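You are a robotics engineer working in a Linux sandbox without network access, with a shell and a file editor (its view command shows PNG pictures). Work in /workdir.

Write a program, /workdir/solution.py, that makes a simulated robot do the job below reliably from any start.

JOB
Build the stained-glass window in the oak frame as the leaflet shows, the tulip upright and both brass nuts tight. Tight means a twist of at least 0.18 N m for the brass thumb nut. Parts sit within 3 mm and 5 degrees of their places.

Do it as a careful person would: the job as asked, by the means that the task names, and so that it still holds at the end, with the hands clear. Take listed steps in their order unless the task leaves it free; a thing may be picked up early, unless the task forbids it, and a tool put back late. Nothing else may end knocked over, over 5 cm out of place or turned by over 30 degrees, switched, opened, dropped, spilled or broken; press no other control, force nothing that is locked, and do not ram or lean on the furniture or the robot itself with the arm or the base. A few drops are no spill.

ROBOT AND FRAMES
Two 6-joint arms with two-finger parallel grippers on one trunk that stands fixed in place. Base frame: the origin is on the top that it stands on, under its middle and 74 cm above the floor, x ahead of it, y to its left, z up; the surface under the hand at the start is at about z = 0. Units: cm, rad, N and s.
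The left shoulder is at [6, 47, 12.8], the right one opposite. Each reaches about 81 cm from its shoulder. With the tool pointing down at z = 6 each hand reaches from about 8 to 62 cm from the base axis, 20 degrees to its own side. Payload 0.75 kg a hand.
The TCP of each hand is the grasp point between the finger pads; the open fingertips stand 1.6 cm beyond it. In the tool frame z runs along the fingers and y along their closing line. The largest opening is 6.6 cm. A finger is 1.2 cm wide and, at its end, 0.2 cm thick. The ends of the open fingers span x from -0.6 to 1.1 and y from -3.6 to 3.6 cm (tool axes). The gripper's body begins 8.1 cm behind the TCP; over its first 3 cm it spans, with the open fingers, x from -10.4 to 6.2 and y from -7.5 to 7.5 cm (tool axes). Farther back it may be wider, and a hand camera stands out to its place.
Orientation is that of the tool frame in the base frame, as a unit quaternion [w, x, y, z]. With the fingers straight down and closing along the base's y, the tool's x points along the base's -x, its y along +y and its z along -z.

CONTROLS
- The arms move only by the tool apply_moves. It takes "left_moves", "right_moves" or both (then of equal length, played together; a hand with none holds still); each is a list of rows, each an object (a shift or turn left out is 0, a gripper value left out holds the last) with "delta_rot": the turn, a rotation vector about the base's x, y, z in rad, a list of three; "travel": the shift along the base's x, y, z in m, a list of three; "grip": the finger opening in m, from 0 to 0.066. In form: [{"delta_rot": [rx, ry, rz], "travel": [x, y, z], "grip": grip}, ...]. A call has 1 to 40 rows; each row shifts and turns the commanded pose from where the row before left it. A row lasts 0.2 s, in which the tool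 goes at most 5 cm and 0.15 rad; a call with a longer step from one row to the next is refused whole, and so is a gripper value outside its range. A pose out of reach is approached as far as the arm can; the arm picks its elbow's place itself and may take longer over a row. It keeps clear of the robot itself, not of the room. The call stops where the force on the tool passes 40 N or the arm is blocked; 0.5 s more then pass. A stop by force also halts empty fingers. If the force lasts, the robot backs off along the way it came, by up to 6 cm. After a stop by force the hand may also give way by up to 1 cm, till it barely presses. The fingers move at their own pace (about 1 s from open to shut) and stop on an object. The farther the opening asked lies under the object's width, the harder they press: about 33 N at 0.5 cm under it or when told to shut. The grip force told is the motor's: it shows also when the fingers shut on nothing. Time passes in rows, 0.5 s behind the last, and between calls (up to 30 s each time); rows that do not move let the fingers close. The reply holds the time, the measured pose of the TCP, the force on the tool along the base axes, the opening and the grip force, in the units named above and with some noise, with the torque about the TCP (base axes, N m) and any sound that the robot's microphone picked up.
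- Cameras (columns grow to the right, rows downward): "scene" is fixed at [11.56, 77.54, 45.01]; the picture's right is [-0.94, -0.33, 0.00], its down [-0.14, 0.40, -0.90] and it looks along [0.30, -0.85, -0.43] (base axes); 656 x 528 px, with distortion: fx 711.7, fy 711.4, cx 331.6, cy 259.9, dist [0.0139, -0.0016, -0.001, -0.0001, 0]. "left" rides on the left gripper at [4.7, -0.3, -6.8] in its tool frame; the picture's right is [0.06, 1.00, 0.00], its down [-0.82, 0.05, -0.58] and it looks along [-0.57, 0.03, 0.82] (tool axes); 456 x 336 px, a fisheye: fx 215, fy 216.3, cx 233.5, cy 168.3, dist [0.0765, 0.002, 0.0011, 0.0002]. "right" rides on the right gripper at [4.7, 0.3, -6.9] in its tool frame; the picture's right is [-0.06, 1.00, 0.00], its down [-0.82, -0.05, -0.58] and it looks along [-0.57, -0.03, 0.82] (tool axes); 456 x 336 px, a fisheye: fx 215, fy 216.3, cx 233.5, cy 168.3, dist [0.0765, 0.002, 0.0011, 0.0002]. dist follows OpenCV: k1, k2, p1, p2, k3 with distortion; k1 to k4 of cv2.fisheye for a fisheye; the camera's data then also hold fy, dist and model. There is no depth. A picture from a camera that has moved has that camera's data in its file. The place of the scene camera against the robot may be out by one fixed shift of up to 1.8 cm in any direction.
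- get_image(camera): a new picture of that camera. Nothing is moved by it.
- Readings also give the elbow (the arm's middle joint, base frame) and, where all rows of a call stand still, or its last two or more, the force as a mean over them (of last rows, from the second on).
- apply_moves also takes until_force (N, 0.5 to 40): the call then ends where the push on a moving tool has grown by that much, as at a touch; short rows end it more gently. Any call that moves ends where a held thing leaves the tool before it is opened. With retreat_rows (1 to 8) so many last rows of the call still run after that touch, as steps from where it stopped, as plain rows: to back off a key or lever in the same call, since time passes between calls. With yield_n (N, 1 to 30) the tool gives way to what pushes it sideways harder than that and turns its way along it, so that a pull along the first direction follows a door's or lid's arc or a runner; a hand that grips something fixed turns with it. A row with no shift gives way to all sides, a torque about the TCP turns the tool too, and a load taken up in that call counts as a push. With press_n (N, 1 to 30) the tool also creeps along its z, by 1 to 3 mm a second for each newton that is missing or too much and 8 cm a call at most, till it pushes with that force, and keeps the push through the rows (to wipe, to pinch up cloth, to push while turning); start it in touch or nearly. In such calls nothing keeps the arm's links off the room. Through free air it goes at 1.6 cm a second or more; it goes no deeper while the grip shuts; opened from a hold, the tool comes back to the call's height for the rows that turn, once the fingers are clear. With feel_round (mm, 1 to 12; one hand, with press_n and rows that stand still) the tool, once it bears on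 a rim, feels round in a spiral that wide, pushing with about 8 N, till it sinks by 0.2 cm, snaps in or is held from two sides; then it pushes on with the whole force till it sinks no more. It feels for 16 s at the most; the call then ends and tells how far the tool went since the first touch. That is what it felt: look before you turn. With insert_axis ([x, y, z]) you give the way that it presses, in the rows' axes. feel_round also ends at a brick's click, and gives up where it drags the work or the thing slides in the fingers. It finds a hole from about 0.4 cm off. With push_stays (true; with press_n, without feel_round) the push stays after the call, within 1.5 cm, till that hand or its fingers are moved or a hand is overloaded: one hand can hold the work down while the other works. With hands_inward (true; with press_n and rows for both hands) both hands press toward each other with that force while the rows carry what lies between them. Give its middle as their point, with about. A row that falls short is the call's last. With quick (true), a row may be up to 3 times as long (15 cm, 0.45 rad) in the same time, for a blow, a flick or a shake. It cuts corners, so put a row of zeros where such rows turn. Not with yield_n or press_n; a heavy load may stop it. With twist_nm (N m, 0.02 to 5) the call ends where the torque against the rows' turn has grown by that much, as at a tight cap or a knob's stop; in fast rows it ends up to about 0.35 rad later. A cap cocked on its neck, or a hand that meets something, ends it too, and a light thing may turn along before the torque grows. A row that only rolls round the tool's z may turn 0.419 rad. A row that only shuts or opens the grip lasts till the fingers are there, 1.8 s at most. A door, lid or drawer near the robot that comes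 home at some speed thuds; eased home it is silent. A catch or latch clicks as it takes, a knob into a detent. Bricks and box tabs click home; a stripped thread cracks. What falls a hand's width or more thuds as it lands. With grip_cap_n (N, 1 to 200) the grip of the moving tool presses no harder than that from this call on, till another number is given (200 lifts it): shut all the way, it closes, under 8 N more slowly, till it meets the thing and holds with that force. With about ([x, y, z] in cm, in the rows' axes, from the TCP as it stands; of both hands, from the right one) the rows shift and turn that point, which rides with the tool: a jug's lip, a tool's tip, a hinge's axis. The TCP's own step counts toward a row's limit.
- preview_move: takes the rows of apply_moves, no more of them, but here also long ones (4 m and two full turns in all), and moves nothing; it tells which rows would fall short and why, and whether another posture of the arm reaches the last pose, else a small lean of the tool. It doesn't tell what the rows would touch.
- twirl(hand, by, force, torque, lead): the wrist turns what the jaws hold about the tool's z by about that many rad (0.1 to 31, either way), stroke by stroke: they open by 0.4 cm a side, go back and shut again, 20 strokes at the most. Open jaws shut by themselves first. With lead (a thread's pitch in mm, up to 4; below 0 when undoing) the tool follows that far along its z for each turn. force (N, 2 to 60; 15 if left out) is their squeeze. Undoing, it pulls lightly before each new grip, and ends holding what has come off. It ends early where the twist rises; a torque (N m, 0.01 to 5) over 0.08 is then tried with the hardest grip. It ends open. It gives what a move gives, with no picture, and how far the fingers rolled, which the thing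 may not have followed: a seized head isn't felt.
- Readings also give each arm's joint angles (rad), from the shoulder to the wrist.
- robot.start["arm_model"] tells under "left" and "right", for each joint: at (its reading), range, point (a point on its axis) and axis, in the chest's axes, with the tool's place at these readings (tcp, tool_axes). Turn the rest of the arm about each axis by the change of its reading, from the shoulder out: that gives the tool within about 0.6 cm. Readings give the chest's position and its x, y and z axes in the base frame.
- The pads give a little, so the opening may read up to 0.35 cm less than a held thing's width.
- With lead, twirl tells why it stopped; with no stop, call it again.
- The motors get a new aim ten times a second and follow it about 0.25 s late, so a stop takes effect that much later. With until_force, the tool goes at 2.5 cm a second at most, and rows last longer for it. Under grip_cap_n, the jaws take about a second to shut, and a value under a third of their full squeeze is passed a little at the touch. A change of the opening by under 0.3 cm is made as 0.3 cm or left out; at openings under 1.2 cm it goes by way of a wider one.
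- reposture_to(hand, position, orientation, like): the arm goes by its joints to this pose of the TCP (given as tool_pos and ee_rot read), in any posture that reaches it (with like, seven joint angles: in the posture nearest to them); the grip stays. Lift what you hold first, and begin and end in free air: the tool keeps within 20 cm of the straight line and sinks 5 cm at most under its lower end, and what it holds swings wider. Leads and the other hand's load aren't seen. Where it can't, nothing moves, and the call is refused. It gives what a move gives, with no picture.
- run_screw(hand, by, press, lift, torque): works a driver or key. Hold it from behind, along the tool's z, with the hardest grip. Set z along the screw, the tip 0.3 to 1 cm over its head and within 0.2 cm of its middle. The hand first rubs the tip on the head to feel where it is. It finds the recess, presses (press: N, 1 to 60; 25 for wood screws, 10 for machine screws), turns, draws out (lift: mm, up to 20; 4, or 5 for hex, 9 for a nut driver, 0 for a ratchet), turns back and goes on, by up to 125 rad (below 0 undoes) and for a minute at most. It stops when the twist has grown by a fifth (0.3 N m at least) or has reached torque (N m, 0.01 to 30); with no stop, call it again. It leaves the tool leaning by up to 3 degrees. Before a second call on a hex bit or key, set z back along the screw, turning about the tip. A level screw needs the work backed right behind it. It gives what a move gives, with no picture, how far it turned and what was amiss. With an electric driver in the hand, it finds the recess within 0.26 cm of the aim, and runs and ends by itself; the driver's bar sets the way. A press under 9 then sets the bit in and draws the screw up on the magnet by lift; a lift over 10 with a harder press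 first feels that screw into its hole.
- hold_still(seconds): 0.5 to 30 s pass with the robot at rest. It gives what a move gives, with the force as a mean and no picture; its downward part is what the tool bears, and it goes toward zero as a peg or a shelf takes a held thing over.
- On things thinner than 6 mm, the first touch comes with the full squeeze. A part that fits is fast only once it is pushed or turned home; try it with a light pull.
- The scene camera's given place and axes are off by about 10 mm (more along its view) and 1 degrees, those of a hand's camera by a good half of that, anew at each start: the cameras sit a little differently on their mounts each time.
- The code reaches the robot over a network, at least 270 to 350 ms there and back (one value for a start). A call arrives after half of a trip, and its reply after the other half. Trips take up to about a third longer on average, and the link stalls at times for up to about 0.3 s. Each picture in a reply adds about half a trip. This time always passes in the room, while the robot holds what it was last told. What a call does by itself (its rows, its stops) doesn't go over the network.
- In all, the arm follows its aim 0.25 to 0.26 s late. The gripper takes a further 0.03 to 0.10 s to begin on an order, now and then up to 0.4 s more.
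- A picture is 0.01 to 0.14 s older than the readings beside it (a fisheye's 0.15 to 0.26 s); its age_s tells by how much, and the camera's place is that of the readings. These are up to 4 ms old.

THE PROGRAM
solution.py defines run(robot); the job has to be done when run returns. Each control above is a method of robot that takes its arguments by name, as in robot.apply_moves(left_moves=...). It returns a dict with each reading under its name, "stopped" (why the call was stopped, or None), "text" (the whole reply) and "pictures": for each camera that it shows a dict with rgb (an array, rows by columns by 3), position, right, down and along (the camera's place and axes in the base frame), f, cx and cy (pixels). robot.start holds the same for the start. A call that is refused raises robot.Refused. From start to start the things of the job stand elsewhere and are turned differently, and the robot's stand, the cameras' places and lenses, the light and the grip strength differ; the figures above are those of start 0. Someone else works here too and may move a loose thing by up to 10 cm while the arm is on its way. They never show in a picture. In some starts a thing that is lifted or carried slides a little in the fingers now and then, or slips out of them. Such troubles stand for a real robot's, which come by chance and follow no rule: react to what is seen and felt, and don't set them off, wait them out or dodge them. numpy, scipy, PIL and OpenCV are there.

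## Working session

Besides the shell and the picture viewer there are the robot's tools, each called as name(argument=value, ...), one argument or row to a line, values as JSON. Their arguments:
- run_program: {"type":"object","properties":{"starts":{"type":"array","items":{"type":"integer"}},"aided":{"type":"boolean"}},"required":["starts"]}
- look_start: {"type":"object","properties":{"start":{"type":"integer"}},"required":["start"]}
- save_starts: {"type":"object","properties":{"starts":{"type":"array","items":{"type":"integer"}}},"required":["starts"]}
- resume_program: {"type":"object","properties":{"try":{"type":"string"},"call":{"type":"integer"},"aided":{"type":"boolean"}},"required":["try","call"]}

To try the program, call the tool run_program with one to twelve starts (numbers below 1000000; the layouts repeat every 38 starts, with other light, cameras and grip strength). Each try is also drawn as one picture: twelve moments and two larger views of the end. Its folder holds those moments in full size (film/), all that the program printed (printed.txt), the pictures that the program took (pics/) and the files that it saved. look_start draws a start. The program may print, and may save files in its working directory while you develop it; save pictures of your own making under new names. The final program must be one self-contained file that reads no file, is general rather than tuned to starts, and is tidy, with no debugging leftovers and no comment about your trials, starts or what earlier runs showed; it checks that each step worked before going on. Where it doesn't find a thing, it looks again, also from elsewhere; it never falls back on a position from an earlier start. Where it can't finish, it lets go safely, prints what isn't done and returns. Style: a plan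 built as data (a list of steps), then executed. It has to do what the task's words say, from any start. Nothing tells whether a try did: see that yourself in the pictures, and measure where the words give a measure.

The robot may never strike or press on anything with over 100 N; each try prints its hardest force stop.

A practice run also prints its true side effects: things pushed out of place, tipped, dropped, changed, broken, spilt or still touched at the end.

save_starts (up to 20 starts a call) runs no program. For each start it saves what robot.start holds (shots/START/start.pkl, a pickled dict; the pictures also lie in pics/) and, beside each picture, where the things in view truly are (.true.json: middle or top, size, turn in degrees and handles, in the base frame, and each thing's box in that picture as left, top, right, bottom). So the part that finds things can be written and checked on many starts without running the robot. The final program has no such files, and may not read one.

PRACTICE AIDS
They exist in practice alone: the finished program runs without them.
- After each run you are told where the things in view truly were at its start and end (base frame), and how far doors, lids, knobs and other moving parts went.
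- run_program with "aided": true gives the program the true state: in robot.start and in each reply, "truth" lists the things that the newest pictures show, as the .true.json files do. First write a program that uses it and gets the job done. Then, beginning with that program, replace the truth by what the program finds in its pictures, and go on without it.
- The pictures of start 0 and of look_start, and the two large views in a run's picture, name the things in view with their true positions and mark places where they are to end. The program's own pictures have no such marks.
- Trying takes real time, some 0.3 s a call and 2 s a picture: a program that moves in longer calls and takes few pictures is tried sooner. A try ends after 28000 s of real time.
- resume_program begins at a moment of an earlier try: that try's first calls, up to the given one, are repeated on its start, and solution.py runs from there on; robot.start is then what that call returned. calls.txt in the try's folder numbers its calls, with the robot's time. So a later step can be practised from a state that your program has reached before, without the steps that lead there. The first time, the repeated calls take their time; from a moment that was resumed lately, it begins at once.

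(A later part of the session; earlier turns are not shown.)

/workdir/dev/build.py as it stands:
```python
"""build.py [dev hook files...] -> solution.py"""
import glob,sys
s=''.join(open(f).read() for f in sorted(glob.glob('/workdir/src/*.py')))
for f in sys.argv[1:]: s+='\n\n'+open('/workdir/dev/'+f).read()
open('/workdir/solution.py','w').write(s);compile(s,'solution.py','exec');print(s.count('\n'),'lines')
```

```bash
cd /workdir && cat src/80_shift.py src/90_run.py dev/h_6.py dev/ck.py dev/rec.py
```

```text
# ---------------------------------------------------------------- bringing the frame within reach

SLIDE = 4.1


class Shifter:
    """Slides the frame a little, if the hands cannot get at all its places where it stands."""

    def __init__(self, world, driver, planner, hands, survey, fitting):
        self.world, self.driver, self.planner, self.hands = world, driver, planner, hands
        self.survey, self.fitting, self.frame = survey, fitting, survey.frame
        self.checked, self.goal = np.zeros(2), None

    def hardships(self, steps, place):
        """What each of the steps costs at the least, with the frame at that place."""
        before, costs = self.world.save(), []
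        self.frame.place = place
        for step in steps:
            part = next(thing for thing in self.world.things if thing.name == step.part and not thing.built)
            costs.append(min(cost for arm in self.world.arms
                             for cost, _, _ in self.planner.placings(part, self.fitting.seat(step), arm, part.kind.grips)))
            if step.action == 'stand':
                part.parent, part.place, part.built = self.frame, step.place, True
        self.world.restore(before)
        return np.array(costs)

    def best_drag(self, goal):
        """The pick of a post that is still off its goal, and the frame's pose once it is drawn there; or None."""
        place, obstacles, best = self.frame.world(), self.planner.surroundings(self.frame), (np.inf, None)
        for pick in (pick for arm in self.world.arms for pick in self.planner.picks(self.frame, place, arm)):
            post = np.sign(pick.tool[0, 3]) * POST_U * X
            way, along = carry(goal, post) - carry(place, post), post[0] * (carry(goal, post) - carry(place, -post))
            end = shift(*carry(goal, post)) @ turn(Z, np.arctan2(along[1], along[0])) @ shift(*-post)
            if norm(way) > 0.7 and pick.cost < best[0]:
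                cost = pick.cost + path_costs(pick.arm, (end @ pick.tool)[None, None], obstacles, pick.opening, 0.03).max()
                best = min(best, (cost, (pick, end)), key=lambda entry: entry[0])
        return best[1]

    def drag(self, pick, end):
        """Takes a post low down and draws it over the table; the frame's other end trails."""
        arm = pick.arm
        self.driver.park(arm.other)
        try:
            self.hands.reach(self.frame, pick)
            self.driver.grip(arm, 0.0)
            target, lead = end @ invert(self.frame.world()) @ arm.world(), np.zeros(2)
            for _ in range(5):
                self.driver.glide(arm, shift(*lead) @ target, 0.4, touching=True)
                lag = (target - arm.world())[:2, 3]
                lead += lag * min(1, 1.5 / norm(lag))
                if norm(lag) < 0.4:
                    break
            self.world.reset(self.frame, None, shift(*-lag) @ end, FLAT)
            self.driver.relax(arm)
        finally:
            self.frame.missing = True
            self.frame.failed_picks += (arm.world(),)
            self.driver.grip(arm, pick.opening)
            self.hands.back_off(arm)
        self.survey.search(self.frame)

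    def better_place(self, steps):
        """The free place nearby at which the steps cost least."""
        others = self.world.room[1:] + self.world.shapes([self.frame] + self.fitting.built())
        places = np.array([shift(*carry(turn(Z, angle * DEG), SLIDE * X)) @ self.frame.world() for angle in range(0, 360, 30)])
        costs = [np.minimum(self.hardships(steps, place), 60).sum() for place in places]
        return places[np.argmin(costs - 5 * shape_clearance(FRAME.shape, places, others, 3.0))]

    def ensure_reach(self, steps):
        place = self.frame.world()
        if any(arm.load for arm in self.world.arms) or norm(place[:2, 3] - self.checked) < 1:
            return
        if self.goal is None and np.isinf(self.hardships(steps, place)).any():
            self.goal = self.better_place(steps)
        for _ in range(0 if self.goal is None else 4):
            drag = self.best_drag(self.goal)
            if drag is None:
                break
            self.drag(*drag)
        self.checked, self.goal = self.frame.world()[:2, 3].copy(), None


# ---------------------------------------------------------------- the plan

# A step names what is done with which part, and the part's place in the frame.
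Step = namedtuple('Step', 'action part place')
COLUMN, STRIP_LEVEL = 2 * SOCKET_U, BASE_TOP + PANE_HEIGHT + HEART / 2
PLAN = [
    Step('stand', 'long strip', shift(-SOCKET_U, 0, SOCKET_FLOOR)),
    Step('stand', 'long strip', shift(SOCKET_U, 0, SOCKET_FLOOR)),
    Step('slide', 'blue pane', shift(-COLUMN, 0, BASE_TOP)),
    Step('slide', 'leaf pane', shift(0, 0, BASE_TOP)),
    Step('slide', 'blue pane', shift(COLUMN, 0, BASE_TOP)),
    Step('slide', 'short strip', shift(-COLUMN, 0, STRIP_LEVEL)),
    Step('slide', 'short strip', shift(0, 0, STRIP_LEVEL)),
    Step('slide', 'short strip', shift(COLUMN, 0, STRIP_LEVEL)),
    Step('slide', 'amber pane', shift(-COLUMN, 0, STRIP_LEVEL + HEART / 2)),
    Step('slide', 'tulip pane', shift(0, 0, STRIP_LEVEL + HEART / 2)),
    Step('slide', 'amber pane', shift(COLUMN, 0, STRIP_LEVEL + HEART / 2)),
    Step('cap', 'top rail', shift(0, 0, POST_TOP)),
    Step('screw', 'brass nut', shift(-STUD_U, 0, POST_TOP + RAIL_HEIGHT)),
    Step('screw', 'brass nut', shift(STUD_U, 0, POST_TOP + RAIL_HEIGHT)),
]
ATTEMPTS = 10


class Builder:
    """Carries out the steps of the plan."""

    def __init__(self, robot):
        self.robot, self.world = robot, World(robot.start)
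        self.driver = Driver(robot, self.world)
        self.eyes = Eyes(robot, self.world, self.driver)
        self.planner = Planner(self.world)
        self.hands = Hands(self.world, self.driver, self.eyes)
        self.survey = Survey(self.world, self.driver, self.eyes)
        self.frame = self.survey.frame
        self.fitting = Fitting(self.world, self.driver, self.eyes, self.planner, self.hands, self.frame)
        self.shifter = Shifter(self.world, self.driver, self.planner, self.hands, self.survey, self.fitting)

    def parts_for(self, step):
        """The parts that can serve for a step; the one in a hand or in the frame, if there is one, comes alone."""
        parts = [thing for thing in self.world.things if thing.name == step.part and not thing.built]
        for thing in [self.frame] + parts:
            if thing.missing:
                self.survey.search(thing)
        if not any(part.known() for part in parts):
            self.survey.search(parts[0])
        begun = [part for part in parts if part.parent is self.frame or isinstance(part.parent, Arm)]
        return begun or [part for part in parts if part.known()]

    def fetch(self, step, parts):
        """Brings one of the parts into a hand that can seat it, by way of the other hand or the table if need be."""
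        seat, part = self.fitting.seat(step), parts[0]
        outlook = self.planner.outlook(part, seat)
        for _ in range(8):
            if not isinstance(part.parent, Arm):
                part, pick = self.planner.choose(parts, outlook)
                if pick is None:
                    for thing in parts:
                        thing.missing = True
                    raise Trouble(f'no hand can bring the {step.part} to its place')
                self.hands.take(part, pick)
            arm, held, parts = part.parent, self.hands.held_grip(part.parent), [part]
            own = self.planner.placings(part, seat, arm, [held])[0][0]
            pick, meeting = self.planner.takeover(part, arm, held, outlook, own)
            place = self.planner.stopover(part, arm, held, outlook, pick.cost if pick else own)
            if place is not None:
                self.hands.put_down(arm, place)
            elif pick:
                self.hands.hand_over(part, pick, meeting)
            else:
                return part
        raise Trouble(f'the {step.part} does not come into a hand that can seat it')

    def attempt(self, step):
        parts = self.parts_for(step)
        part = parts[0]
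        self.shifter.ensure_reach(PLAN[len(self.fitting.built()):])
        on_stud = step.action == 'screw' and part.parent is self.frame
        if not on_stud:
            part = self.fetch(step, parts)
            self.fitting.insert(step, part)
        if step.action == 'screw':
            self.fitting.screw(step, part)
        part.built = True

    def carry_out(self, step):
        for remaining in reversed(range(ATTEMPTS)):
            try:
                return self.attempt(step)
            except Trouble as trouble:
                if not remaining:
                    raise
                print(f'Trying again, as {trouble}.')

    def clear_hands(self):
        """Lays down whatever is still held, and takes the arms out of the way."""
        for arm in self.world.arms:
            for place in self.planner.resting_places(arm.load, arm, self.hands.held_grip(arm))[:3] if arm.load else ():
                with contextlib.suppress(Trouble):
                    if arm.load:
                        self.hands.put_down(arm, place)
        for arm in self.world.arms:
            with contextlib.suppress(Trouble):
                self.driver.park(arm)


def run(robot):
    builder, done = Builder(robot), 0
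    try:
        builder.survey.run(robot.start)
        for step in PLAN:
            builder.carry_out(step)
            done += 1
        print('The window is built and both nuts are tight.')
    except Trouble as trouble:
        print(f'Stopped, as {trouble}. Not done: ' + ', '.join(f'{step.action} the {step.part}' for step in PLAN[done:]))
    finally:
        builder.clear_hands()
plain_run=run
def wrap(o,name,before=None,after=None):
    f=getattr(o,name)
    def g(*a,**k):
        if before: before(*a)
        r=f(*a,**k)
        if after: after(r,*a)
        return r
    setattr(o,name,g)
def run(robot):
    robot=Recorder(robot)
    if robot.start.get('time',9)==0: B=Builder(robot);S=Spy(B);k0=None
    else: B,S,k0=resume(robot);k0=k0[0] if isinstance(k0,tuple) else k0
    D,H,F,E,W=B.driver,B.hands,B.fitting,B.eyes,B.world;cur={};N=lambda:robot.n+getattr(B,'n0',0);seen=[];troubles=[];lean=lambda a:round(np.arccos(-a.world()[2,2])/DEG)
    def truths(v,*a):
        for t in robot.pic.get('truth') or []:
            c=np.array(t['centre']);same=[o for o in seen if o['name']==t['name']]
            held=[a.load for a in W.arms if a.load and norm(a.load.middle()-c)<4 and a.load.name.split()[0] in t['name']]
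            if held: log('    held-err',N(),held[0].middle()-c,'tilt',t['tilt'],round(np.arccos(min(1,abs(held[0].world()[2,2])))/DEG));continue
            if t['name']=='oak frame' and B.frame.found: cur['fe']=B.frame.world()[:2,3]-c[:2]
            if not any(norm(c-o['centre'])<.25 and abs(o['tilt']-t['tilt'])<3 and abs(o['yaw']-t['yaw'])<2 for o in same):
                if S.on and 'nut' not in t['name'] or S.on and c[2]<20: log('    TRUTH',N(),t['name'],c,t['yaw'],t['tilt'])
                seen.append(t)
    wrap(E,'snap',after=truths)
    def moved(r,arm,*a):
        if 'sp' in cur and arm.load: m=F.miss(*cur['sp']);log('    at',N(),m[:,0].mean(),m[:,1],'z',m[:,2],'F',force(B,arm))
    wrap(D,'follow',after=moved)
    wrap(H,'reach',lambda t,p:log('  reach',N(),t.name,t.middle(),p.arm.side,'w',p.grip.width,'open',p.opening,'cost',p.cost,'askew',twist_of(invert(p.grip.tool)@p.tool)[3:]/DEG,'misses',len(t.failed_picks)))
    wrap(H,'shut_on',after=lambda r,t,p:log('  shut',N(),p.arm.opening,'lean',lean(p.arm),twist_of(p.arm.grip.tool@t.place)*[1,1,1,57,57,57]))
    wrap(H,'check_hold',after=lambda r,a:log('  hold',N(),a.opening,twist_of(a.load.place@a.grip.tool)*[1,1,1,57,57,57]))
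    wrap(H,'hand_over',lambda *a:log(' HANDOVER',N()));wrap(H,'put_down',lambda *a:log(' PUTDOWN',N(),a[1][:3,3]))
    wrap(B.survey,'search',lambda t:log(' SEARCH',N(),t.name,t.middle()),lambda r,t:log(' found',N(),t.middle(),t.world()[2,:3]))
    wrap(F,'insert',lambda s,p:(cur.pop('sp',0),dump(B,(cur['k'],'held'))))
    wrap(F,'bring_over',after=lambda r,s,p:(log(' over',N(),'release',r,'lean',lean(p.parent),'frame-err',cur.get('fe')),cur.update(sp=(s,p))))
    wrap(E,'go_to_see',after=lambda r,a,p,*x:S.on and log('  see',N(),a.side,r,norm(a.camera.world()[:3,3]-np.mean(p,0)),unit(a.camera.world()[:3,3]-np.mean(p,0))@B.frame.world()[:3,:3]))
    wrap(F,'next_aim',after=lambda r,s,p,t:log('   aim',len(t),r))
    wrap(E,'slide_of',after=lambda r,*a:r and log('   SLIDE',r))
    def timeout(*a):
        if robot.last['time']>globals().get('CAP',3000): raise TimeoutError
    wrap(E,'snap',timeout)
    wrap(F,'feel_stud',after=lambda r,*a:log('  stud',r))
    wrap(F,'locate',lambda *a:cur.pop('sp',0),lambda r,s,p,h:log(' located',N(),twist_of(invert(s.place)@p.place)*[1,1,1,57,57,57]))
    wrap(E,'try_out',after=lambda r,t,par,pl,*a:S.on and log('   try',t.name[:5],pl[:3,3],'%.2f'%r[0]))
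    wrap(F,'screw',lambda *a:dump(B,(cur['k'],'screw')))
    wrap(F,'stroke',after=lambda r,s,p,h,*a:log('  stroke',N(),p.arm.side,'lean',lean(p.arm),'h',h,'turned',r[0]/DEG,r[1],'asked',a[0]/DEG,cur.get('w'),[(t['foot_top_z'][0],t['yaw']) for t in robot.pic.get('truth') or [] if 'nut' in t['name'] and t['centre'][2]>20]))
    wrap(D,'grip',lambda a,o:cur.update(w=[] if o==0 else cur.get('w',[])+[a.opening,(D.stop or '')[40:70]]),lambda r,a,o:o==0 and cur.update(w=[a.opening,robot.last.get(a.side+'_grip_force')]))
    wrap(B.shifter,'drag',lambda p,e:log(' DRAG',N(),B.frame.world()[:2,3],p.tool[:3,3],e[:2,3]),lambda r,*a:log(' dragged',N(),B.frame.world()[:2,3],B.frame.world()[:2,0]))
    at=B.attempt
    def attempt(step):
        try: at(step)
        except Trouble as e: cur.pop('sp',0);log('TROUBLE',N(),e);troubles.append(f'{cur["k"]}@{N()}:{e}');dump(B,(cur['k'],'trouble'));raise
    B.attempt=attempt
    global print
    pr,print=print,lambda *a:None
    k=k0 or 0;cur['k']=-1
    try:
        if k0 is None: B.survey.run(robot.start);log('survey',[t.name for t in W.things if not t.known()])
        S.on=True
        for k in range(k0 or 0,LAST if 'LAST' in globals() else 14):
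            cur['k']=k;log('STEP',k,PLAN[k].part);dump(B,k);B.carry_out(PLAN[k])
        k+=1
    except Trouble as e: log('GIVE UP',e)
    except TimeoutError: log('TIMEOUT');troubles.insert(0,'TIMEOUT')
    except Exception:
        import traceback;log(traceback.format_exc());troubles.append('CRASH '+traceback.format_exc()[-300:])
    B.clear_hands();S.flush();log('END',k,troubles);pr('done',k,'t=%.0f cpu=%.0f'%(robot.last['time'],time.process_time()),[t[:60] for t in troubles[:8]])
import os
def log(*a):
    with open('log.txt','a') as f: f.write(' '.join(str(np.round(x,2) if isinstance(x,(np.ndarray,float,np.floating)) else x) for x in a)+'\n')
np.set_printoptions(precision=2,suppress=True,linewidth=200)
def dump(B,tag):
    """checkpoint for resume_program"""
    W=B.world;P=W.parts();ix={id(p):i for i,p in enumerate(P)}
    enc=lambda v:('#',ix[id(v)]) if isinstance(v,Body) else ('g',tuple(v)) if isinstance(v,Grip) else ('v',v)
    d=dict(cov=W.covariance,parts=[{k:enc(v) for k,v in vars(p).items() if k!='kind'} for p in P],room=(W.room[1][0].bounds[1,1],W.room[2][0].bounds[0,0],W.room[3][0].bounds[0,1]),start=getattr(B,'start0',None) or B.robot.start,tag=tag)
    pickle.dump(d,open(f'ck_{B.robot.n+getattr(B,"n0",0)}.pkl','wb'));log('CK',B.robot.n+getattr(B,'n0',0),tag,'t=%.0f cpu=%.0f'%(B.robot.last['time'],time.process_time()))
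def load(robot,path):
    d=pickle.load(open(path,'rb'));st=robot.start;robot.start=d['start'];B=Builder(robot);robot.start=st;B.start0=d['start'];B.n0=int(path.split('ck_')[1][:-4])
    W=B.world;P=W.parts();W.covariance=d['cov'];W.room=room_shapes(*d['room'])
    for p,vs in zip(P,d['parts']): vars(p).update({k:P[v] if t=='#' else Grip(*v) if t=='g' else v for k,(t,v) in vs.items()})
    return B,d['tag']
class Spy:
    """logs fits and saves overlays"""
    def __init__(s,B):
        s.B=B;E=B.eyes;m=E.measure;s.n=0;s.view=None;s.txt='';s.on=False;sn=E.snap
        def measure(view,thing,*a,**k):
            r=m(view,thing,*a,**k)
            if view is s.view and len(s.txt)<90: s.txt+=' %s%.2f'%(thing.name[:2],r.quality)
            return r
        def snap(arm,*a):
            s.flush();s.view=sn(arm,*a);s.txt='';s.call=B.robot.n+getattr(B,'n0',0);s.state=None;return s.view
        E.measure=measure;E.snap=snap;pl=B.driver.play
        def play(*a,**k):
            s.flush();r=pl(*a,**k)
            if not r: log('  STOP',B.robot.n+getattr(B,'n0',0),B.driver.stop,extra(B.robot.last)[:200])
            t=B.robot.last['text']
            if 'hear' in t or 'sound' in t or 'thud' in t or 'click' in t or 'crack' in t: log('  SOUND',[l for l in t.split('\n') if any(w in l for w in('hear','sound','thud','click','crack'))])
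            return r
        B.driver.play=play
    def flush(s):
        v=s.view;s.view=None
        if v is None or not s.on: return
        s.B.eyes.aim(v);items=s.B.world.shapes();pts=[]
        for k,(sh,p) in enumerate(items):
            if norm(carry(p,sh.middle)-v.pose[:3,3])<45: pts.append(Outline(v,sh,p,[i for i in items if i[1] is not p],gap=3).projected(p)[0])
        os.makedirs('ov',exist_ok=True);pickle.dump((cv2.imencode('.png',v.rgb)[1],pts,f'{s.call}{v.arm.side[0]}'+s.txt),open(f'ov/{s.call}.pkl','wb'));log('  pic',s.call,v.arm.side[0],s.txt)
def truth_of(B,name,near):
    r=B.robot.r.get_image(camera='scene');B.robot.n+=1;c=[t for t in r.get('truth',[]) if name in t['name']]
    return c and (lambda t:(t['centre'],t['yaw'],t['tilt'],t['foot_top_z']))(min(c,key=lambda t:norm(np.array(t['centre'])-near)))
def extra(r):
    return ' | '.join(l for l in r['text'].split('\n') if not l.startswith(('time','left_','right_','chest')) and 'allow a turn' not in l)
def force(B,arm): return np.array(B.robot.last.get(arm.side+'_mean force',B.robot.last[arm.side+'_ft_force']))
def resume(robot):
    B,tag=load(robot,'/workdir/runs/'+open('/workdir/dev/resume.txt').read().strip());S=Spy(B);S.on=True;return B,S,tag
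import pickle,time
class Recorder:
    """logs calls (pictures as png) to rec.pkl"""
    def __init__(s,robot):
        s.r=robot;s.start=robot.start;s.Refused=robot.Refused;s.f=open('rec.pkl','wb');s.n=0;s.last=robot.start;s.put('start',{},robot.start);s.pics=0;s.pic={}
    def put(s,name,k,r):
        r=dict(r)
        if r.get('pictures'): r['pictures']={c:{**p,'rgb':cv2.imencode('.png',p['rgb'])[1]} for c,p in r['pictures'].items() if c!='scene' or name!='start'}
        pickle.dump((name,k,r),s.f);s.f.flush()
    def __getattr__(s,name):
        def call(**k):
            r=getattr(s.r,name)(**k);s.n+=1;s.put(name,k,r)
            if name=='get_image': s.pics+=1;s.pic=r
            elif name!='preview_move': s.last=r
            return r
        return call
```

```bash
cd /workdir && cat dev/fk.py dev/fake.py dev/hv3.py dev/ins.py dev/fr4.py; nproc; ls runs | tail -30
```

```text
import os,pickle,sys;_d='/workdir/tmp/fk'+sys.argv[1];os.makedirs(_d,exist_ok=True);os.chdir(_d)
exec(open('/workdir/solution.py').read());exec(open('/workdir/dev/fake.py').read())
sys.path.insert(0,'/workdir/dev');import lay2
I=int(sys.argv[1])
def srun(s,start):
    W,S=lay2.world_of(I)
    for a,b in zip(s.world.things,W.things):
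        a.name=b.name
        if b.found: s.world.reset(a,None,b.place,np.zeros((6,6)))
    s.world.room=room_shapes(W.room[1][0].bounds[1,1],W.room[2][0].bounds[0,0],W.room[3][0].bounds[0,1])
    for a in s.world.arms: s.eyes.snap(a,start['pictures'][a.side])
Survey.search=lambda s,t:setattr(t,'missing',False);Eyes.slide_of=lambda *a:0;Survey.run=srun;Eyes.measure=lambda s,v,t,e=0:Fit(0,0,0,.8,50);Eyes.measure_fingers=lambda s,v:0
g=Driver.grip
def grip(s,arm,o,**k): g(s,arm,o or s.w-.1,**k)
Driver.grip=grip;_co=Hands.reach
def co(s,t,p): s.driver.w=p.grip.width;_co(s,t,p)
Hands.reach=co;_st=Fitting.stroke
def st(s,step,pick,h,*a): s.driver.w=2.43;r=_st(s,step,pick,h,*a);return (r[0],False) if h>0 else (.1,True)
Fitting.stroke=st
_fs=Fitting.feel_stud;Fitting.feel_stud=lambda s,st,n,top:(_fs(s,st,n,top),top)[1]
open('log.txt','w');run(Fake(I))
"""a kinematic stand-in for the robot, for crash tests"""
class Fake:
    class Refused(Exception): pass
    def __init__(s,n):
        s.start=pickle.load(open(f'/workdir/shots/{n}/start.pkl','rb'));s.T={h:tool_reading(h,s.start) for h in SHOULDERS};s.g={h:6.6 for h in s.T};s.t=0
        s.M={h:invert(s.T[h])@camera_pose(s.start['pictures'][h]) for h in s.T}
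        for h in s.T: q=solve_joints(h,s.T[h]);s.T[h]=tool_pose(h,q+slackness(h,q)[0][0])
        s.q={h:solve_joints(h,tool_reading(h,s.start)) for h in s.T}
    def real(s,h): return tool_pose(h,s.q[h])
    def step(s,h):
        c=solve_joints(h,s.T[h]);(sag,),(f,)=slackness(h,c-slackness(h,c)[0][0]);s.q[h]=s.q[h].clip(c-sag-f,c-sag+f)
    def reply(s):
        r=dict(stopped=None,text='',time=s.t)
        for h,T in ((h,s.real(h)) for h in s.T): r[h+'_tool_pos']=T[:3,3].copy();r[h+'_ee_rot']=np.roll(Rotation.from_matrix(T[:3,:3]).as_quat(),1);r[h+'_grip_width']=s.g[h];r[h+'_ft_force']=np.zeros(3);r[h+'_wrist_torque']=np.zeros(3)
        return r
    def apply_moves(s,**k):
        for h in s.T:
            for r in k.get(h+'_moves',[]):
                d=np.array(r.get('travel',[0,0,0]))*100;w=np.array(r.get('delta_rot',[0,0,0.]));assert norm(d)<=5 and norm(w)<=.15,(d,w)
                s.T[h]=pose(turn(w,1.)[:3,:3]@s.T[h][:3,:3],s.T[h][:3,3]+d);s.t+=.2;s.step(h)
                if 'grip' in r: s.g[h]=r['grip']*100
        s.t+=.8;r=s.reply()
        if 'twist_nm' in k:
            s.k=getattr(s,'k',0)+sum(norm(np.array(x.get('delta_rot',[0,0,0.]))) for h in s.T for x in k.get(h+'_moves',[]))
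        return r
    def hold_still(s,seconds): return s.reply()
    def get_image(s,camera):
        C=s.real(camera)@s.M[camera];s.t+=.5
        return {'pictures':{camera:{**s.start['pictures'][camera],'position':C[:3,3],'right':C[:3,0],'down':C[:3,1],'along':C[:3,2]}}}
"""held part: likeness/quality as is, and recovery from made-up slides"""
from hv2 import *
rows=[];rng=np.random.default_rng(0)
for f in sorted(glob.glob('/workdir/tmp/held/'+sys.argv[1]+'*')):
    k=int(f[:-4].split('_')[-1])
    if PLAN[k].part.split()[1][0] not in sys.argv[2] and PLAN[k].part[0] not in sys.argv[2]: continue
    c=case(f)
    if not c: continue
    B,step,part,own,other,T=c;W,E,H=B.world,B.eyes,B.hands
    try: B.fitting.see_frame([own,other])
    except Trouble: continue
    S=W.save();p0=part.place.copy();t0=time.process_time()
    def see():
        H.see_held(own,part);return H.see_held(other,part)
    ok=see();p1=part.place.copy();dt=time.process_time()-t0
    ch=lambda a,b:(norm(carry(a,part.kind.shape.middle)-carry(b,part.kind.shape.middle)),norm(twist_of(invert(a)@b)[3:])/DEG)
    q=E.measure(other,part,9);like=E.face([other],part,part.world(),.4).find(part.name)[0] if part.kind is PANE else 0
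    err=norm(part.middle()-T['centre']) if T else -1;tl=abs(min(T['tilt'],180-T['tilt'])-np.arccos(min(1,abs(part.world()[2,2])))/DEG) if T else -1
    out=[]
    for n in range(2):
        W.restore(S);big=part.kind in (PANE,LONG);a=rng.uniform(0,6.3);d=(1.4 if big else .5)*np.array([np.cos(a),0,np.sin(a)]);th=rng.choice([-1,1])*(12,22)[n]*DEG
        part.place=shift(*PAD+d)@turn(Y,th)@shift(*-PAD)@p1;o=see();e=ch(part.place,p1);out.append('%d %.2f %4.1f'%(o,*e)+('!' if e[0]>.25 or e[1]>3 else ' '))
    print(os.path.basename(f)[:-4].ljust(22),part.name[:6],'G' if other.table is GLARING else ' ',int(ok),'q%.2f a%3d l%.2f'%(q.quality,q.amount,like),'chg %.2f %4.1f'%ch(p0,p1),'err %.1f %2.0f'%(err,tl),'t%.1f'%dt,'|',' | '.join(out),flush=True)
"""ins.py tag runglob [steps]: replays recorded insertions through the present estimator; prints the estimated miss at the real entry"""
from core import *
from replay import records,unpack
import re
exec(open('/workdir/dev/ck.py').read())
log=lambda *a:None
class R0:
    n=0
    def __init__(s,st): s.start=st
def events(run):
    L=open(f'/workdir/runs/{run}/log.txt').read().split('\n');out=[];cur=None
    for l in L:
        m=re.match(r"CK (\d+) \((\d+), 'held'\)",l)
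        if m: cur=dict(ck=int(m[1]),k=int(m[2]),ats=[],stud=None)
        elif cur and l.startswith('    at '):
            z=[float(x) for x in re.search(r'z \[(.*?)\]',l)[1].split()];cur['ats'].append((int(l.split()[1]),np.mean(z)))
        elif cur and l.startswith('TROUBLE'): cur['fail']=True;out.append(cur);cur=None
        elif cur and l.startswith(' located'): out.append(cur);cur=None
    return out
def replay(run,R,e,verbose=False,show=None):
    B,_=load(R0(None),f'/workdir/runs/{run}/ck_{e["ck"]}.pkl');W,F,E,D=B.world,B.fitting,B.eyes,B.driver
    step=PLAN[e['k']];arm=[a for a in W.arms if a.load][0];part=arm.load;seat=F.seat(step)
    for t in F.built():
        if t.kind is LONG: W.reset(t,B.frame,shift(np.sign(t.place[0,3])*SOCKET_U,0,SOCKET_FLOOR),STANDING if 'STANDING' in globals() else spread(.03,.03,.02,.05,.05,1.5))
    lim=seat.entry-(0.3 if part.kind is NUT else 1.0 +.3*(part.kind is SHORT))
    end=next((c for c,z in e['ats'] if z<lim and all(z2<seat.entry for c2,z2 in e['ats'] if c2>c)),None) if not e.get('fail') else e['ats'][-1][0] if e['ats'] else None
    if end is None: return
    A={a.side:a for a in W.arms};i=e['ck']+1;first=True;obs=0;errs=[]
    while i<=end:
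        n,k,r=R[i]
        if n=='get_image':
            if first:
                first=False;tw=min(part.kind.twins,key=lambda t:norm(twist_of(invert(seat.place)@part.world()@t)[3:]));W.relabel(part,tw)
            pics=[]
            while R[i][0]=='get_image': pics.append(R[i]);i+=1
            q=list(pics);obs+=len(pics)>1
            class Rob:
                def get_image(s,camera): p=q.pop(0);assert p[1]['camera']==camera;return {'pictures':{camera:unpack(p[2]['pictures'][camera])}}
            E.robot=Rob();V=[];sn=E.snap
            E.snap=lambda a:(V.append(sn(a)),V[-1])[1]
            try: F.watch(part) if len(pics)>1 else F.see_frame([B.hands.check_hold(arm)])
            except Trouble as t: print('  trouble',t)
            E.snap=sn
            T=[t for t in pics[-1][2].get('truth') or [] if part.name.split()[0] in t['name'] and norm(part.middle()-t['centre'])<5]
            if T: errs.append(T[0]['tilt']-np.arccos(abs(part.world()[2,2]))/DEG if T[0]['tilt']<90 else 180-T[0]['tilt']-np.arccos(abs(part.world()[2,2]))/DEG)
            if verbose: print('  ',i,F.miss(step,part).ravel(),twist_of(invert(seat.place)@part.world())[3:]/DEG,T and T[0]['tilt'],part.middle()-(T[0]['centre'] if T else 0))
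            if show is not None: show+=[draw(E.aim(v),W.shapes(),s=2,txt=str(i)) for v in V]
        else: D.take(r);i+=1
    return F.miss(step,part),obs,errs,part.kind.name
if __name__=='__main__':
    rows=[]
    for d in sorted(sum((glob.glob('/workdir/runs/'+g+'*') for g in sys.argv[2].split(',')),[])):
        run=os.path.basename(d);R=records(run)
        for e in events(run):
            if len(sys.argv)>3 and str(e['k']) not in sys.argv[3].split(','): continue
            if e.get('fail') or len(e['ats'])>130: continue
            o=replay(run,R,e)
            if o: rows.append((run,e['k'],len(e['ats']),*o))
    pickle.dump(rows,open(f'/workdir/tmp/ins_{sys.argv[1]}.pkl','wb'))
from lay3 import *
i=int(sys.argv[1])
for dx,dy,a in eval(sys.argv[2]):
    print((dx,dy,a),end=' ');dry(i,frame=lambda P:shift(dx,dy)@P@turn(Z,a*DEG))
2
018_start32
018_start33
018_start34
018_start35
018_start36
018_start37
020_start380
020_start383
020_start384
020_start386
020_start389
020_start392
020_start393
020_start399
020_start401
020_start406
020_start411
020_start413
021_start420
021_start422
021_start423
021_start425
021_start429
021_start432
021_start440
021_start443
021_start445
021_start446
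021_start447
021_start455
```

```bash
cd /workdir && python3 dev/build.py rec.py ck.py h_6.py && (timeout 500 python3 dev/fk.py 3 > tmp/fk3.txt 2>&1 & timeout 500 python3 dev/fk.py 25 > tmp/fk25.txt 2>&1; wait); tail -5 tmp/fk3.txt tmp/fk25.txt; tail -5 tmp/fk3/log.txt; grep -c . tmp/fk25/log.txt; grep -E "DRAG|dragged|TROUBLE|STEP" tmp/fk25/log.txt | head -40
```

```text
2797 lines
   try brass [10.5   0.   20.68] 0.67
   try brass [10.5   0.   21.38] 0.67
 located 690 [0. 0. 0. 0. 0. 0.]
  pic 690 r  oa0.80 lo0.80 lo0.80 to0.80 br0.80 br0.80
END 14 []
956
STEP 0 long strip
 DRAG 0 [50.6 -4.3] [10.3  -0.6   5.95] [48.29 -6.4 ]
 dragged 14 [48.3 -6.4] [-0.97 -0.25]
STEP 1 long strip
STEP 2 blue pane
STEP 3 leaf pane
STEP 4 blue pane
STEP 5 short strip
STEP 6 short strip
STEP 7 short strip
STEP 8 amber pane
STEP 9 tulip pane
STEP 10 amber pane
STEP 11 top rail
STEP 12 brass nut
STEP 13 brass nuttail: option used in invalid context -- 5
```

```bash
cd /workdir && cat tmp/fk3.txt tmp/fk25.txt; grep -E "END|TROUBLE" tmp/fk3/log.txt tmp/fk25/log.txt; cat dev/hv2.py dev/core.py | head -80; cd dev && (timeout 550 python3 hv3.py 021 p > ../tmp/hv_p.txt 2>&1 & timeout 550 python3 hv3.py 021 lrns > ../tmp/hv_l.txt 2>&1; wait); cat ../tmp/hv_p.txt
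```

```text
done 14 t=1715 cpu=156 []
done 14 t=2347 cpu=175 []
tmp/fk3/log.txt:END 14 []
tmp/fk25/log.txt:END 14 []
from ins import *
def case(f):
    run,ck,k,first,calls=pickle.load(open(f,'rb'))
    B,_=load(R0(None),f'/workdir/runs/{run}/ck_{ck}.pkl');W,F,E,D=B.world,B.fitting,B.eyes,B.driver
    step=PLAN[k];arm=[a for a in W.arms if a.load][0];part=arm.load;A={a.side:a for a in W.arms};V=[]
    for n,kk,r in calls:
        if n=='get_image':
            if not V:
                tw=min(part.kind.twins,key=lambda t:norm(twist_of(invert(F.seat(step).place)@part.world()@t)[3:]));W.relabel(part,tw)
            V.append(E.snap(A[kk['camera']],unpack(r['pictures'][kk['camera']])));T=r.get('truth') or []
            if len(V)==2: break
        else: D.take(r)
    T=[t for t in T if part.name.split()[0] in t['name'] and norm(part.middle()-t['centre'])<6]
    T=min(T,key=lambda t:norm(part.middle()-t['centre'])) if T else None
    if V[0].arm is not arm or V[1].arm is arm: return None
    return B,step,part,V[0],V[1],T
if __name__=='__main__':
    out={}
    grid=np.array([[(x,0,z) for x in np.linspace(-3,3,60)] for z in np.linspace(7.6,0,76)])
    for f in sorted(glob.glob('/workdir/tmp/held/*')):
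        k=int(f[:-4].split('_')[-1])
        if 'pane' not in PLAN[k].part: continue
        c=case(f)
        if not c: continue
        B,step,part,own,other,T=c
        try: B.fitting.see_frame([own,other])
        except Trouble: continue
        B.hands.see_held(other,part);q=B.eyes.measure(other,part).quality
        B.eyes.aim(other);pts=carry(part.world(),grid.reshape(-1,3));px=other.pixels(pts)
        free=other.cast(other.rays(px),B.world.shapes()+other.robot_parts)[0]>norm(pts-other.pose[:3,3])-.8
        out.setdefault(part.name,[]).append((os.path.basename(f),q,look_up(other.rgb.astype(np.float32),px.reshape(76,60,2)),look_up(other.colours(),px.reshape(76,60,2)),free.reshape(76,60),other.table is GLARING))
    pickle.dump(out,open('/workdir/tmp/faces.pkl','wb'))
    ims=[]
    for n,L in out.items():
        print(n,np.sort([l[1] for l in L]))
        ims+=[cv2.resize(np.clip(l[2],0,255).astype(np.uint8)[:,:,::-1],None,fx=1.5,fy=1.5) for l in L[:16]]
        while len(ims)%16: ims.append(ims[0]*0)
    sheet(ims,16)
"""loads the src modules into one namespace, plus drawing helpers"""
import glob,pickle,time,sys,os
os.environ.setdefault('OPENBLAS_NUM_THREADS','1')
for _f in sorted(glob.glob('/workdir/src/*.py')): exec(compile(open(_f).read(),_f,'exec'))
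np.set_printoptions(precision=2,suppress=True,linewidth=200)
def rq(r,h):
    j=r[h+'_joint angles']; s=-1 if h=='left' else 1
    return np.array([s*j[0],j[1],j[3],s*j[4],j[5],s*j[6]])
def rpose(r,h):
    w,x,y,z=r[h+'_ee_rot']; return pose(Rotation.from_quat([x,y,z,w]).as_matrix(),r[h+'_tool_pos'])
def draw(view,items,others=(),s=2,txt='',crop=None):
    im=cv2.resize(np.ascontiguousarray(view.rgb[:,:,::-1]),None,fx=s,fy=s,interpolation=cv2.INTER_CUBIC)
    cols=[(255,0,255),(255,255,0),(0,0,255),(0,255,255),(255,0,0),(0,255,0)]
    for k,(sh,pl) in enumerate(items):
        rp=view.robot_parts;view.robot_parts=[p for p in rp if p[1] is not pl]
        o=Outline(view,sh,pl,[i for i in list(items)+list(others) if i[1] is not pl],gap=6/s);view.robot_parts=rp
        for u in o.projected(pl)[0]: cv2.circle(im,tuple(np.round(((u+.5)*s-.5)*8).astype(int).tolist()),6 if s<4 else 9,cols[k%6],-1,cv2.LINE_AA,3)
    if crop is not None:
        x,y,w,h=crop;x=int(np.clip(x-w/2,0,456-w));y=int(np.clip(y-h/2,0,336-h));im=im[y*s:(y+h)*s,x*s:(x+w)*s].copy()
    cv2.putText(im,txt,(5,18),0,.55,(0,0,0),4);cv2.putText(im,txt,(5,18),0,.55,(255,255,255),1);return im
def sheet(ims,n,f='/workdir/tmp/s.png'):
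    ims=list(ims)
    while len(ims)%n: ims.append(ims[0]*0)
    cv2.imwrite(f,np.vstack([np.hstack(ims[i:i+n]) for i in range(0,len(ims),n)]))
021_start420_0116_2    blue p   1 q0.65 a 80 l0.85 chg 0.12  0.7 err 0.1  0 t0.3 | 1 0.03  0.4  | 1 0.05  0.3 
021_start420_0170_3    leaf p   1 q0.59 a 59 l0.64 chg 0.06  0.5 err 0.1  0 t0.3 | 1 0.02  0.3  | 1 0.02  0.4 
021_start420_0210_4    blue p   1 q0.78 a 65 l0.85 chg 0.03  0.2 err 0.2  0 t0.3 | 1 0.03  0.4  | 1 0.03  0.4 
021_start420_0458_8    amber    1 q0.66 a 81 l0.77 chg 0.03  1.3 err 0.2  0 t0.3 | 1 0.02  0.3  | 1 0.02  0.5 
021_start420_0488_9    tulip    1 q0.76 a 51 l0.74 chg 0.01  0.3 err 0.2  0 t0.3 | 1 0.07  0.5  | 1 0.03  0.4 
021_start420_0517_10   amber    1 q0.59 a 75 l0.81 chg 0.02  0.2 err 0.2  1 t0.4 | 1 0.03  0.4  | 1 0.04  0.3 
021_start422_0133_2    blue p   1 q0.88 a 75 l0.92 chg 0.16  2.9 err 0.5  1 t0.2 | 1 0.15  1.7  | 1 0.17  1.7 
021_start422_0210_3    leaf p   1 q0.43 a 71 l0.71 chg 0.07  0.4 err 0.5  0 t0.3 | 0 1.36  2.1! | 0 1.36  2.5!
021_start423_0300_2    blue p   1 q0.61 a 72 l0.94 chg 0.22  0.7 err 0.6  1 t0.4 | 1 0.08  0.4  | 1 0.07  0.5 
021_start423_0334_3    leaf p   0 q0.48 a 69 l0.09 chg 1.29  2.6 err 1.9  2 t0.4 | 0 0.01  0.2  | 1 1.61  2.5!
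021_start423_0367_4    blue p   1 q0.79 a 53 l0.85 chg 0.04  0.4 err 0.5  0 t0.2 | 1 0.05  1.0  | 1 0.04  1.0 
021_start423_0548_8    amber    1 q0.44 a 79 l0.81 chg 0.10  0.6 err 0.6  0 t0.4 | 1 0.12  0.7  | 1 0.12  0.8 
021_start423_0593_9    tulip    1 q0.55 a 84 l0.77 chg 0.09  0.7 err 0.5  0 t0.3 | 1 0.13  0.3  | 1 0.13  0.4 
021_start423_0627_10   amber    1 q0.32 a 84 l0.84 chg 0.01  0.1 err 0.6  1 t0.3 | 1 0.05  1.2  | 1 0.05  1.2 
021_start425_0142_2    blue p   1 q0.69 a 46 l0.61 chg 1.67 13.6 err 0.7  0 t0.4 | 1 0.05  0.3  | 1 0.05  0.4 
021_start425_0232_3    leaf p   1 q0.62 a 49 l0.77 chg 0.02  0.4 err 0.4  0 t0.3 | 1 0.09  0.5  | 1 0.07  0.4 
021_start425_0287_4    blue p   1 q0.69 a 78 l0.90 chg 0.13  0.6 err 0.4  1 t0.4 | 1 0.22  0.1  | 1 0.21  0.2 
021_start425_0613_8    amber    1 q0.98 a 15 l0.67 chg 0.02  0.2 err 0.5  0 t0.3 | 1 0.01  0.1  | 1 0.01  0.1 
021_start425_0651_9    tulip    1 q0.96 a 24 l0.54 chg 0.01  0.1 err 0.4  0 t0.2 | 1 0.16  0.5  | 1 0.10  0.3 
021_start425_0696_10   amber    1 q0.68 a 28 l0.69 chg 0.04  0.1 err 0.4  0 t0.3 | 1 0.14  0.5  | 1 0.13  0.5 
021_start429_0145_2    blue p   1 q0.77 a 26 l0.54 chg 0.02  0.2 err 0.4  0 t0.2 | 1 0.12  0.5  | 0 1.79 22.0!
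021_start429_0176_3    leaf p   0 q0.89 a 24 l0.46 chg 0.15  1.5 err 0.4  1 t0.3 | 0 1.32  1.1! | 0 1.58 22.0!
021_start429_0214_4    blue p   1 q0.85 a 33 l0.73 chg 0.03  0.4 err 0.2  0 t0.2 | 1 0.13  0.5  | 1 0.12  0.5 
021_start429_0419_8    amber    1 q0.97 a 32 l0.76 chg 0.01  0.7 err 0.5  0 t0.2 | 1 0.04  0.1  | 1 0.04  0.1 
021_start429_0451_9    tulip    0 q0.97 a 18 l0.39 chg 0.09  0.6 err 0.3  0 t0.2 | 0 2.03 12.0! | 0 0.90 22.0!
021_start429_0485_10   amber    1 q0.93 a 24 l0.72 chg 0.09  0.8 err 0.2  0 t0.2 | 1 0.13  0.5  | 1 0.14  0.5 
021_start440_0211_2    blue p   1 q0.83 a 47 l0.94 chg 0.05  0.5 err 0.4  0 t0.2 | 1 0.06  0.2  | 1 0.05  0.3 
021_start440_0258_3    leaf p   1 q0.89 a 37 l0.78 chg 0.02  0.5 err 0.4  0 t0.2 | 1 0.04  0.5  | 1 0.04  0.4 
021_start440_0312_4    blue p   1 q0.89 a 34 l0.93 chg 0.05  0.3 err 0.5  1 t0.3 | 1 0.18  1.0  | 1 0.19  1.0 
021_start440_0626_8    amber    1 q0.87 a 52 l0.83 chg 0.01  0.3 err 0.4  0 t0.3 | 1 0.02  0.2  | 1 0.01  0.1 
021_start440_0660_9    tulip    1 q0.94 a 30 l0.78 chg 0.13  0.2 err 0.5  1 t0.3 | 1 0.05  0.4  | 1 0.05  0.5 
021_start443_0166_2    blue p   1 q0.97 a 18 l0.61 chg 0.03  0.3 err 0.2  0 t0.2 | 1 0.02  0.2  | 1 0.02  0.2 
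021_start443_0214_3    leaf p   1 q0.91 a 24 l0.74 chg 0.01  0.3 err 0.3  1 t0.2 | 1 0.02  0.4  | 1 0.02  0.4 
021_start443_0340_4    blue p   1 q0.98 a 16 l0.93 chg 0.09  1.6 err 0.2  0 t0.2 | 1 0.05  0.3  | 1 0.05  0.4 
021_start443_0531_8    amber    1 q0.85 a 26 l0.83 chg 2.29 43.5 err 0.1  0 t0.3 | 1 0.02  0.2  | 1 0.01  0.2 
021_start443_0545_8    amber    1 q0.87 a 29 l0.81 chg 2.23 43.7 err 0.1  0 t0.4 | 1 0.02  0.3  | 1 0.01  0.1 
021_start443_0560_8    amber    1 q0.84 a 41 l0.85 chg 2.36 43.6 err 0.0  1 t0.3 | 1 0.03  0.4  | 1 0.03  0.3 
021_start443_0573_8    amber    1 q0.83 a 40 l0.86 chg 2.35 43.6 err 0.1  1 t0.3 | 1 0.04  0.4  | 1 0.02  0.3 
021_start443_0587_8    amber    1 q0.92 a 20 l0.72 chg 2.34 43.4 err 0.1  0 t0.3 | 1 0.03  0.3  | 1 0.03  0.4 
021_start443_0602_8    amber    1 q0.83 a 32 l0.86 chg 2.37 44.0 err 0.1  0 t0.3 | 1 0.01  0.1  | 1 0.01  0.2 
021_start443_0616_8    amber    0 q0.11 a 29 l-0.07 chg 0.00  0.0 err 2.4 44 t0.4 | 0 1.97 12.0! | 0 0.26 22.0!
021_start443_0630_8    amber    0 q0.07 a 30 l-0.24 chg 0.00  0.0 err 2.4 45 t0.4 | 0 1.18 12.0! | 0 2.04 22.0!
021_start443_0646_8    amber    1 q0.85 a 39 l0.84 chg 2.45 45.4 err 0.1  0 t0.3 | 1 0.05  0.5  | 1 0.04  0.5 
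021_start443_0663_8    amber    1 q0.88 a 16 l0.74 chg 2.49 45.7 err 0.1  0 t0.3 | 1 0.02  0.5  | 1 0.03  0.4 
021_start445_0119_2    blue p   1 q0.72 a 45 l0.58 chg 0.09  0.6 err 0.3  0 t0.3 | 1 0.07  0.3  | 1 0.05  0.5 
021_start445_0166_3    leaf p   1 q0.87 a 37 l0.77 chg 0.00  0.3 err 0.3  0 t0.2 | 1 0.03  0.4  | 1 0.02  0.3 
021_start445_0215_4    blue p   1 q0.96 a 29 l0.93 chg 0.06  0.1 err 0.3  0 t0.2 | 1 0.12  0.2  | 1 0.13  0.3 
021_start445_0485_8    amber    1 q0.64 a 64 l0.89 chg 0.07  0.5 err 0.3  0 t0.4 | 1 0.02  0.2  | 1 0.02  0.4 
021_start445_0533_9    tulip    1 q0.88 a 28 l0.75 chg 0.08  0.9 err 0.3  1 t0.2 | 1 0.06  0.2  | 1 0.03  0.7 
021_start445_0583_10   amber    1 q0.86 a 27 l0.73 chg 0.00  0.0 err 0.3  1 t0.3 | 1 0.01  0.1  | 1 0.01  0.2 
021_start446_0213_2    blue p   1 q0.64 a 62 l0.86 chg 0.02  0.2 err 0.1  0 t0.4 | 1 0.03  0.2  | 1 0.03  0.3 
021_start446_0247_3    leaf p   1 q0.63 a 50 l0.70 chg 0.04  0.1 err 0.2  0 t0.4 | 1 0.10  0.2  | 1 0.11  0.1 
021_start446_0278_4    blue p   1 q0.87 a 65 l0.91 chg 0.03  0.4 err 0.2  1 t0.3 | 1 0.03  0.2  | 1 0.04  0.3 
021_start446_0458_8    amber    1 q0.52 a 82 l0.84 chg 0.05  0.3 err 0.1  0 t0.4 | 1 0.13  0.5  | 1 0.16  0.7 
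021_start446_0487_9    tulip    1 q0.65 a 56 l0.78 chg 0.04  0.2 err 0.1  0 t0.4 | 1 0.12  0.1  | 1 0.12  0.2 
021_start446_0521_10   amber    1 q0.60 a 71 l0.84 chg 0.03  0.1 err 0.1  1 t0.3 | 1 0.06  0.2  | 1 0.06  0.1 
021_start447_0100_2    blue p   1 q0.50 a 74 l0.83 chg 0.05  0.3 err 0.3  1 t0.4 | 1 0.11  0.3  | 1 0.14  0.3 
021_start447_0142_3    leaf p   1 q0.51 a 43 l0.64 chg 0.04  0.2 err 0.4  0 t0.3 | 1 0.07  0.1  | 1 0.08  0.2 
021_start447_0188_4    blue p   1 q0.88 a 20 l0.81 chg 0.08  0.7 err 0.4  0 t0.2 | 1 0.04  0.1  | 1 0.04  0.1 
021_start447_0206_4    blue p   1 q0.60 a 40 l0.79 chg 0.01  0.1 err 0.4  0 t0.3 | 1 0.02  0.2  | 1 0.05  0.2 
021_start447_0360_8    amber    1 q0.63 a 33 l0.73 chg 0.06  0.5 err 0.3  0 t0.2 | 1 0.03  0.2  | 1 0.02  0.2 
021_start447_0396_9    tulip    1 q0.52 a 69 l0.75 chg 0.11  0.7 err 0.4  0 t0.4 | 1 0.04  0.1  | 1 0.22  7.0!
021_start447_0425_10   amber    1 q0.78 a 30 l0.78 chg 0.03  0.4 err 0.4  0 t0.2 | 1 0.03  0.5  | 1 0.04  0.6 
021_start455_0506_2    blue p   1 q0.90 a 48 l0.93 chg 0.03  0.0 err 0.4  0 t0.3 | 1 0.07  0.3  | 1 0.06  0.3 
021_start455_0593_3    leaf p   1 q0.84 a 48 l0.71 chg 0.08  0.2 err 0.4  1 t0.3 | 1 0.02  0.1  | 1 0.02  0.2 
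021_start455_0623_4    blue p   1 q0.72 a 92 l0.91 chg 0.05  0.4 err 0.5  1 t0.3 | 1 0.22  0.2  | 1 0.22  0.3 
```

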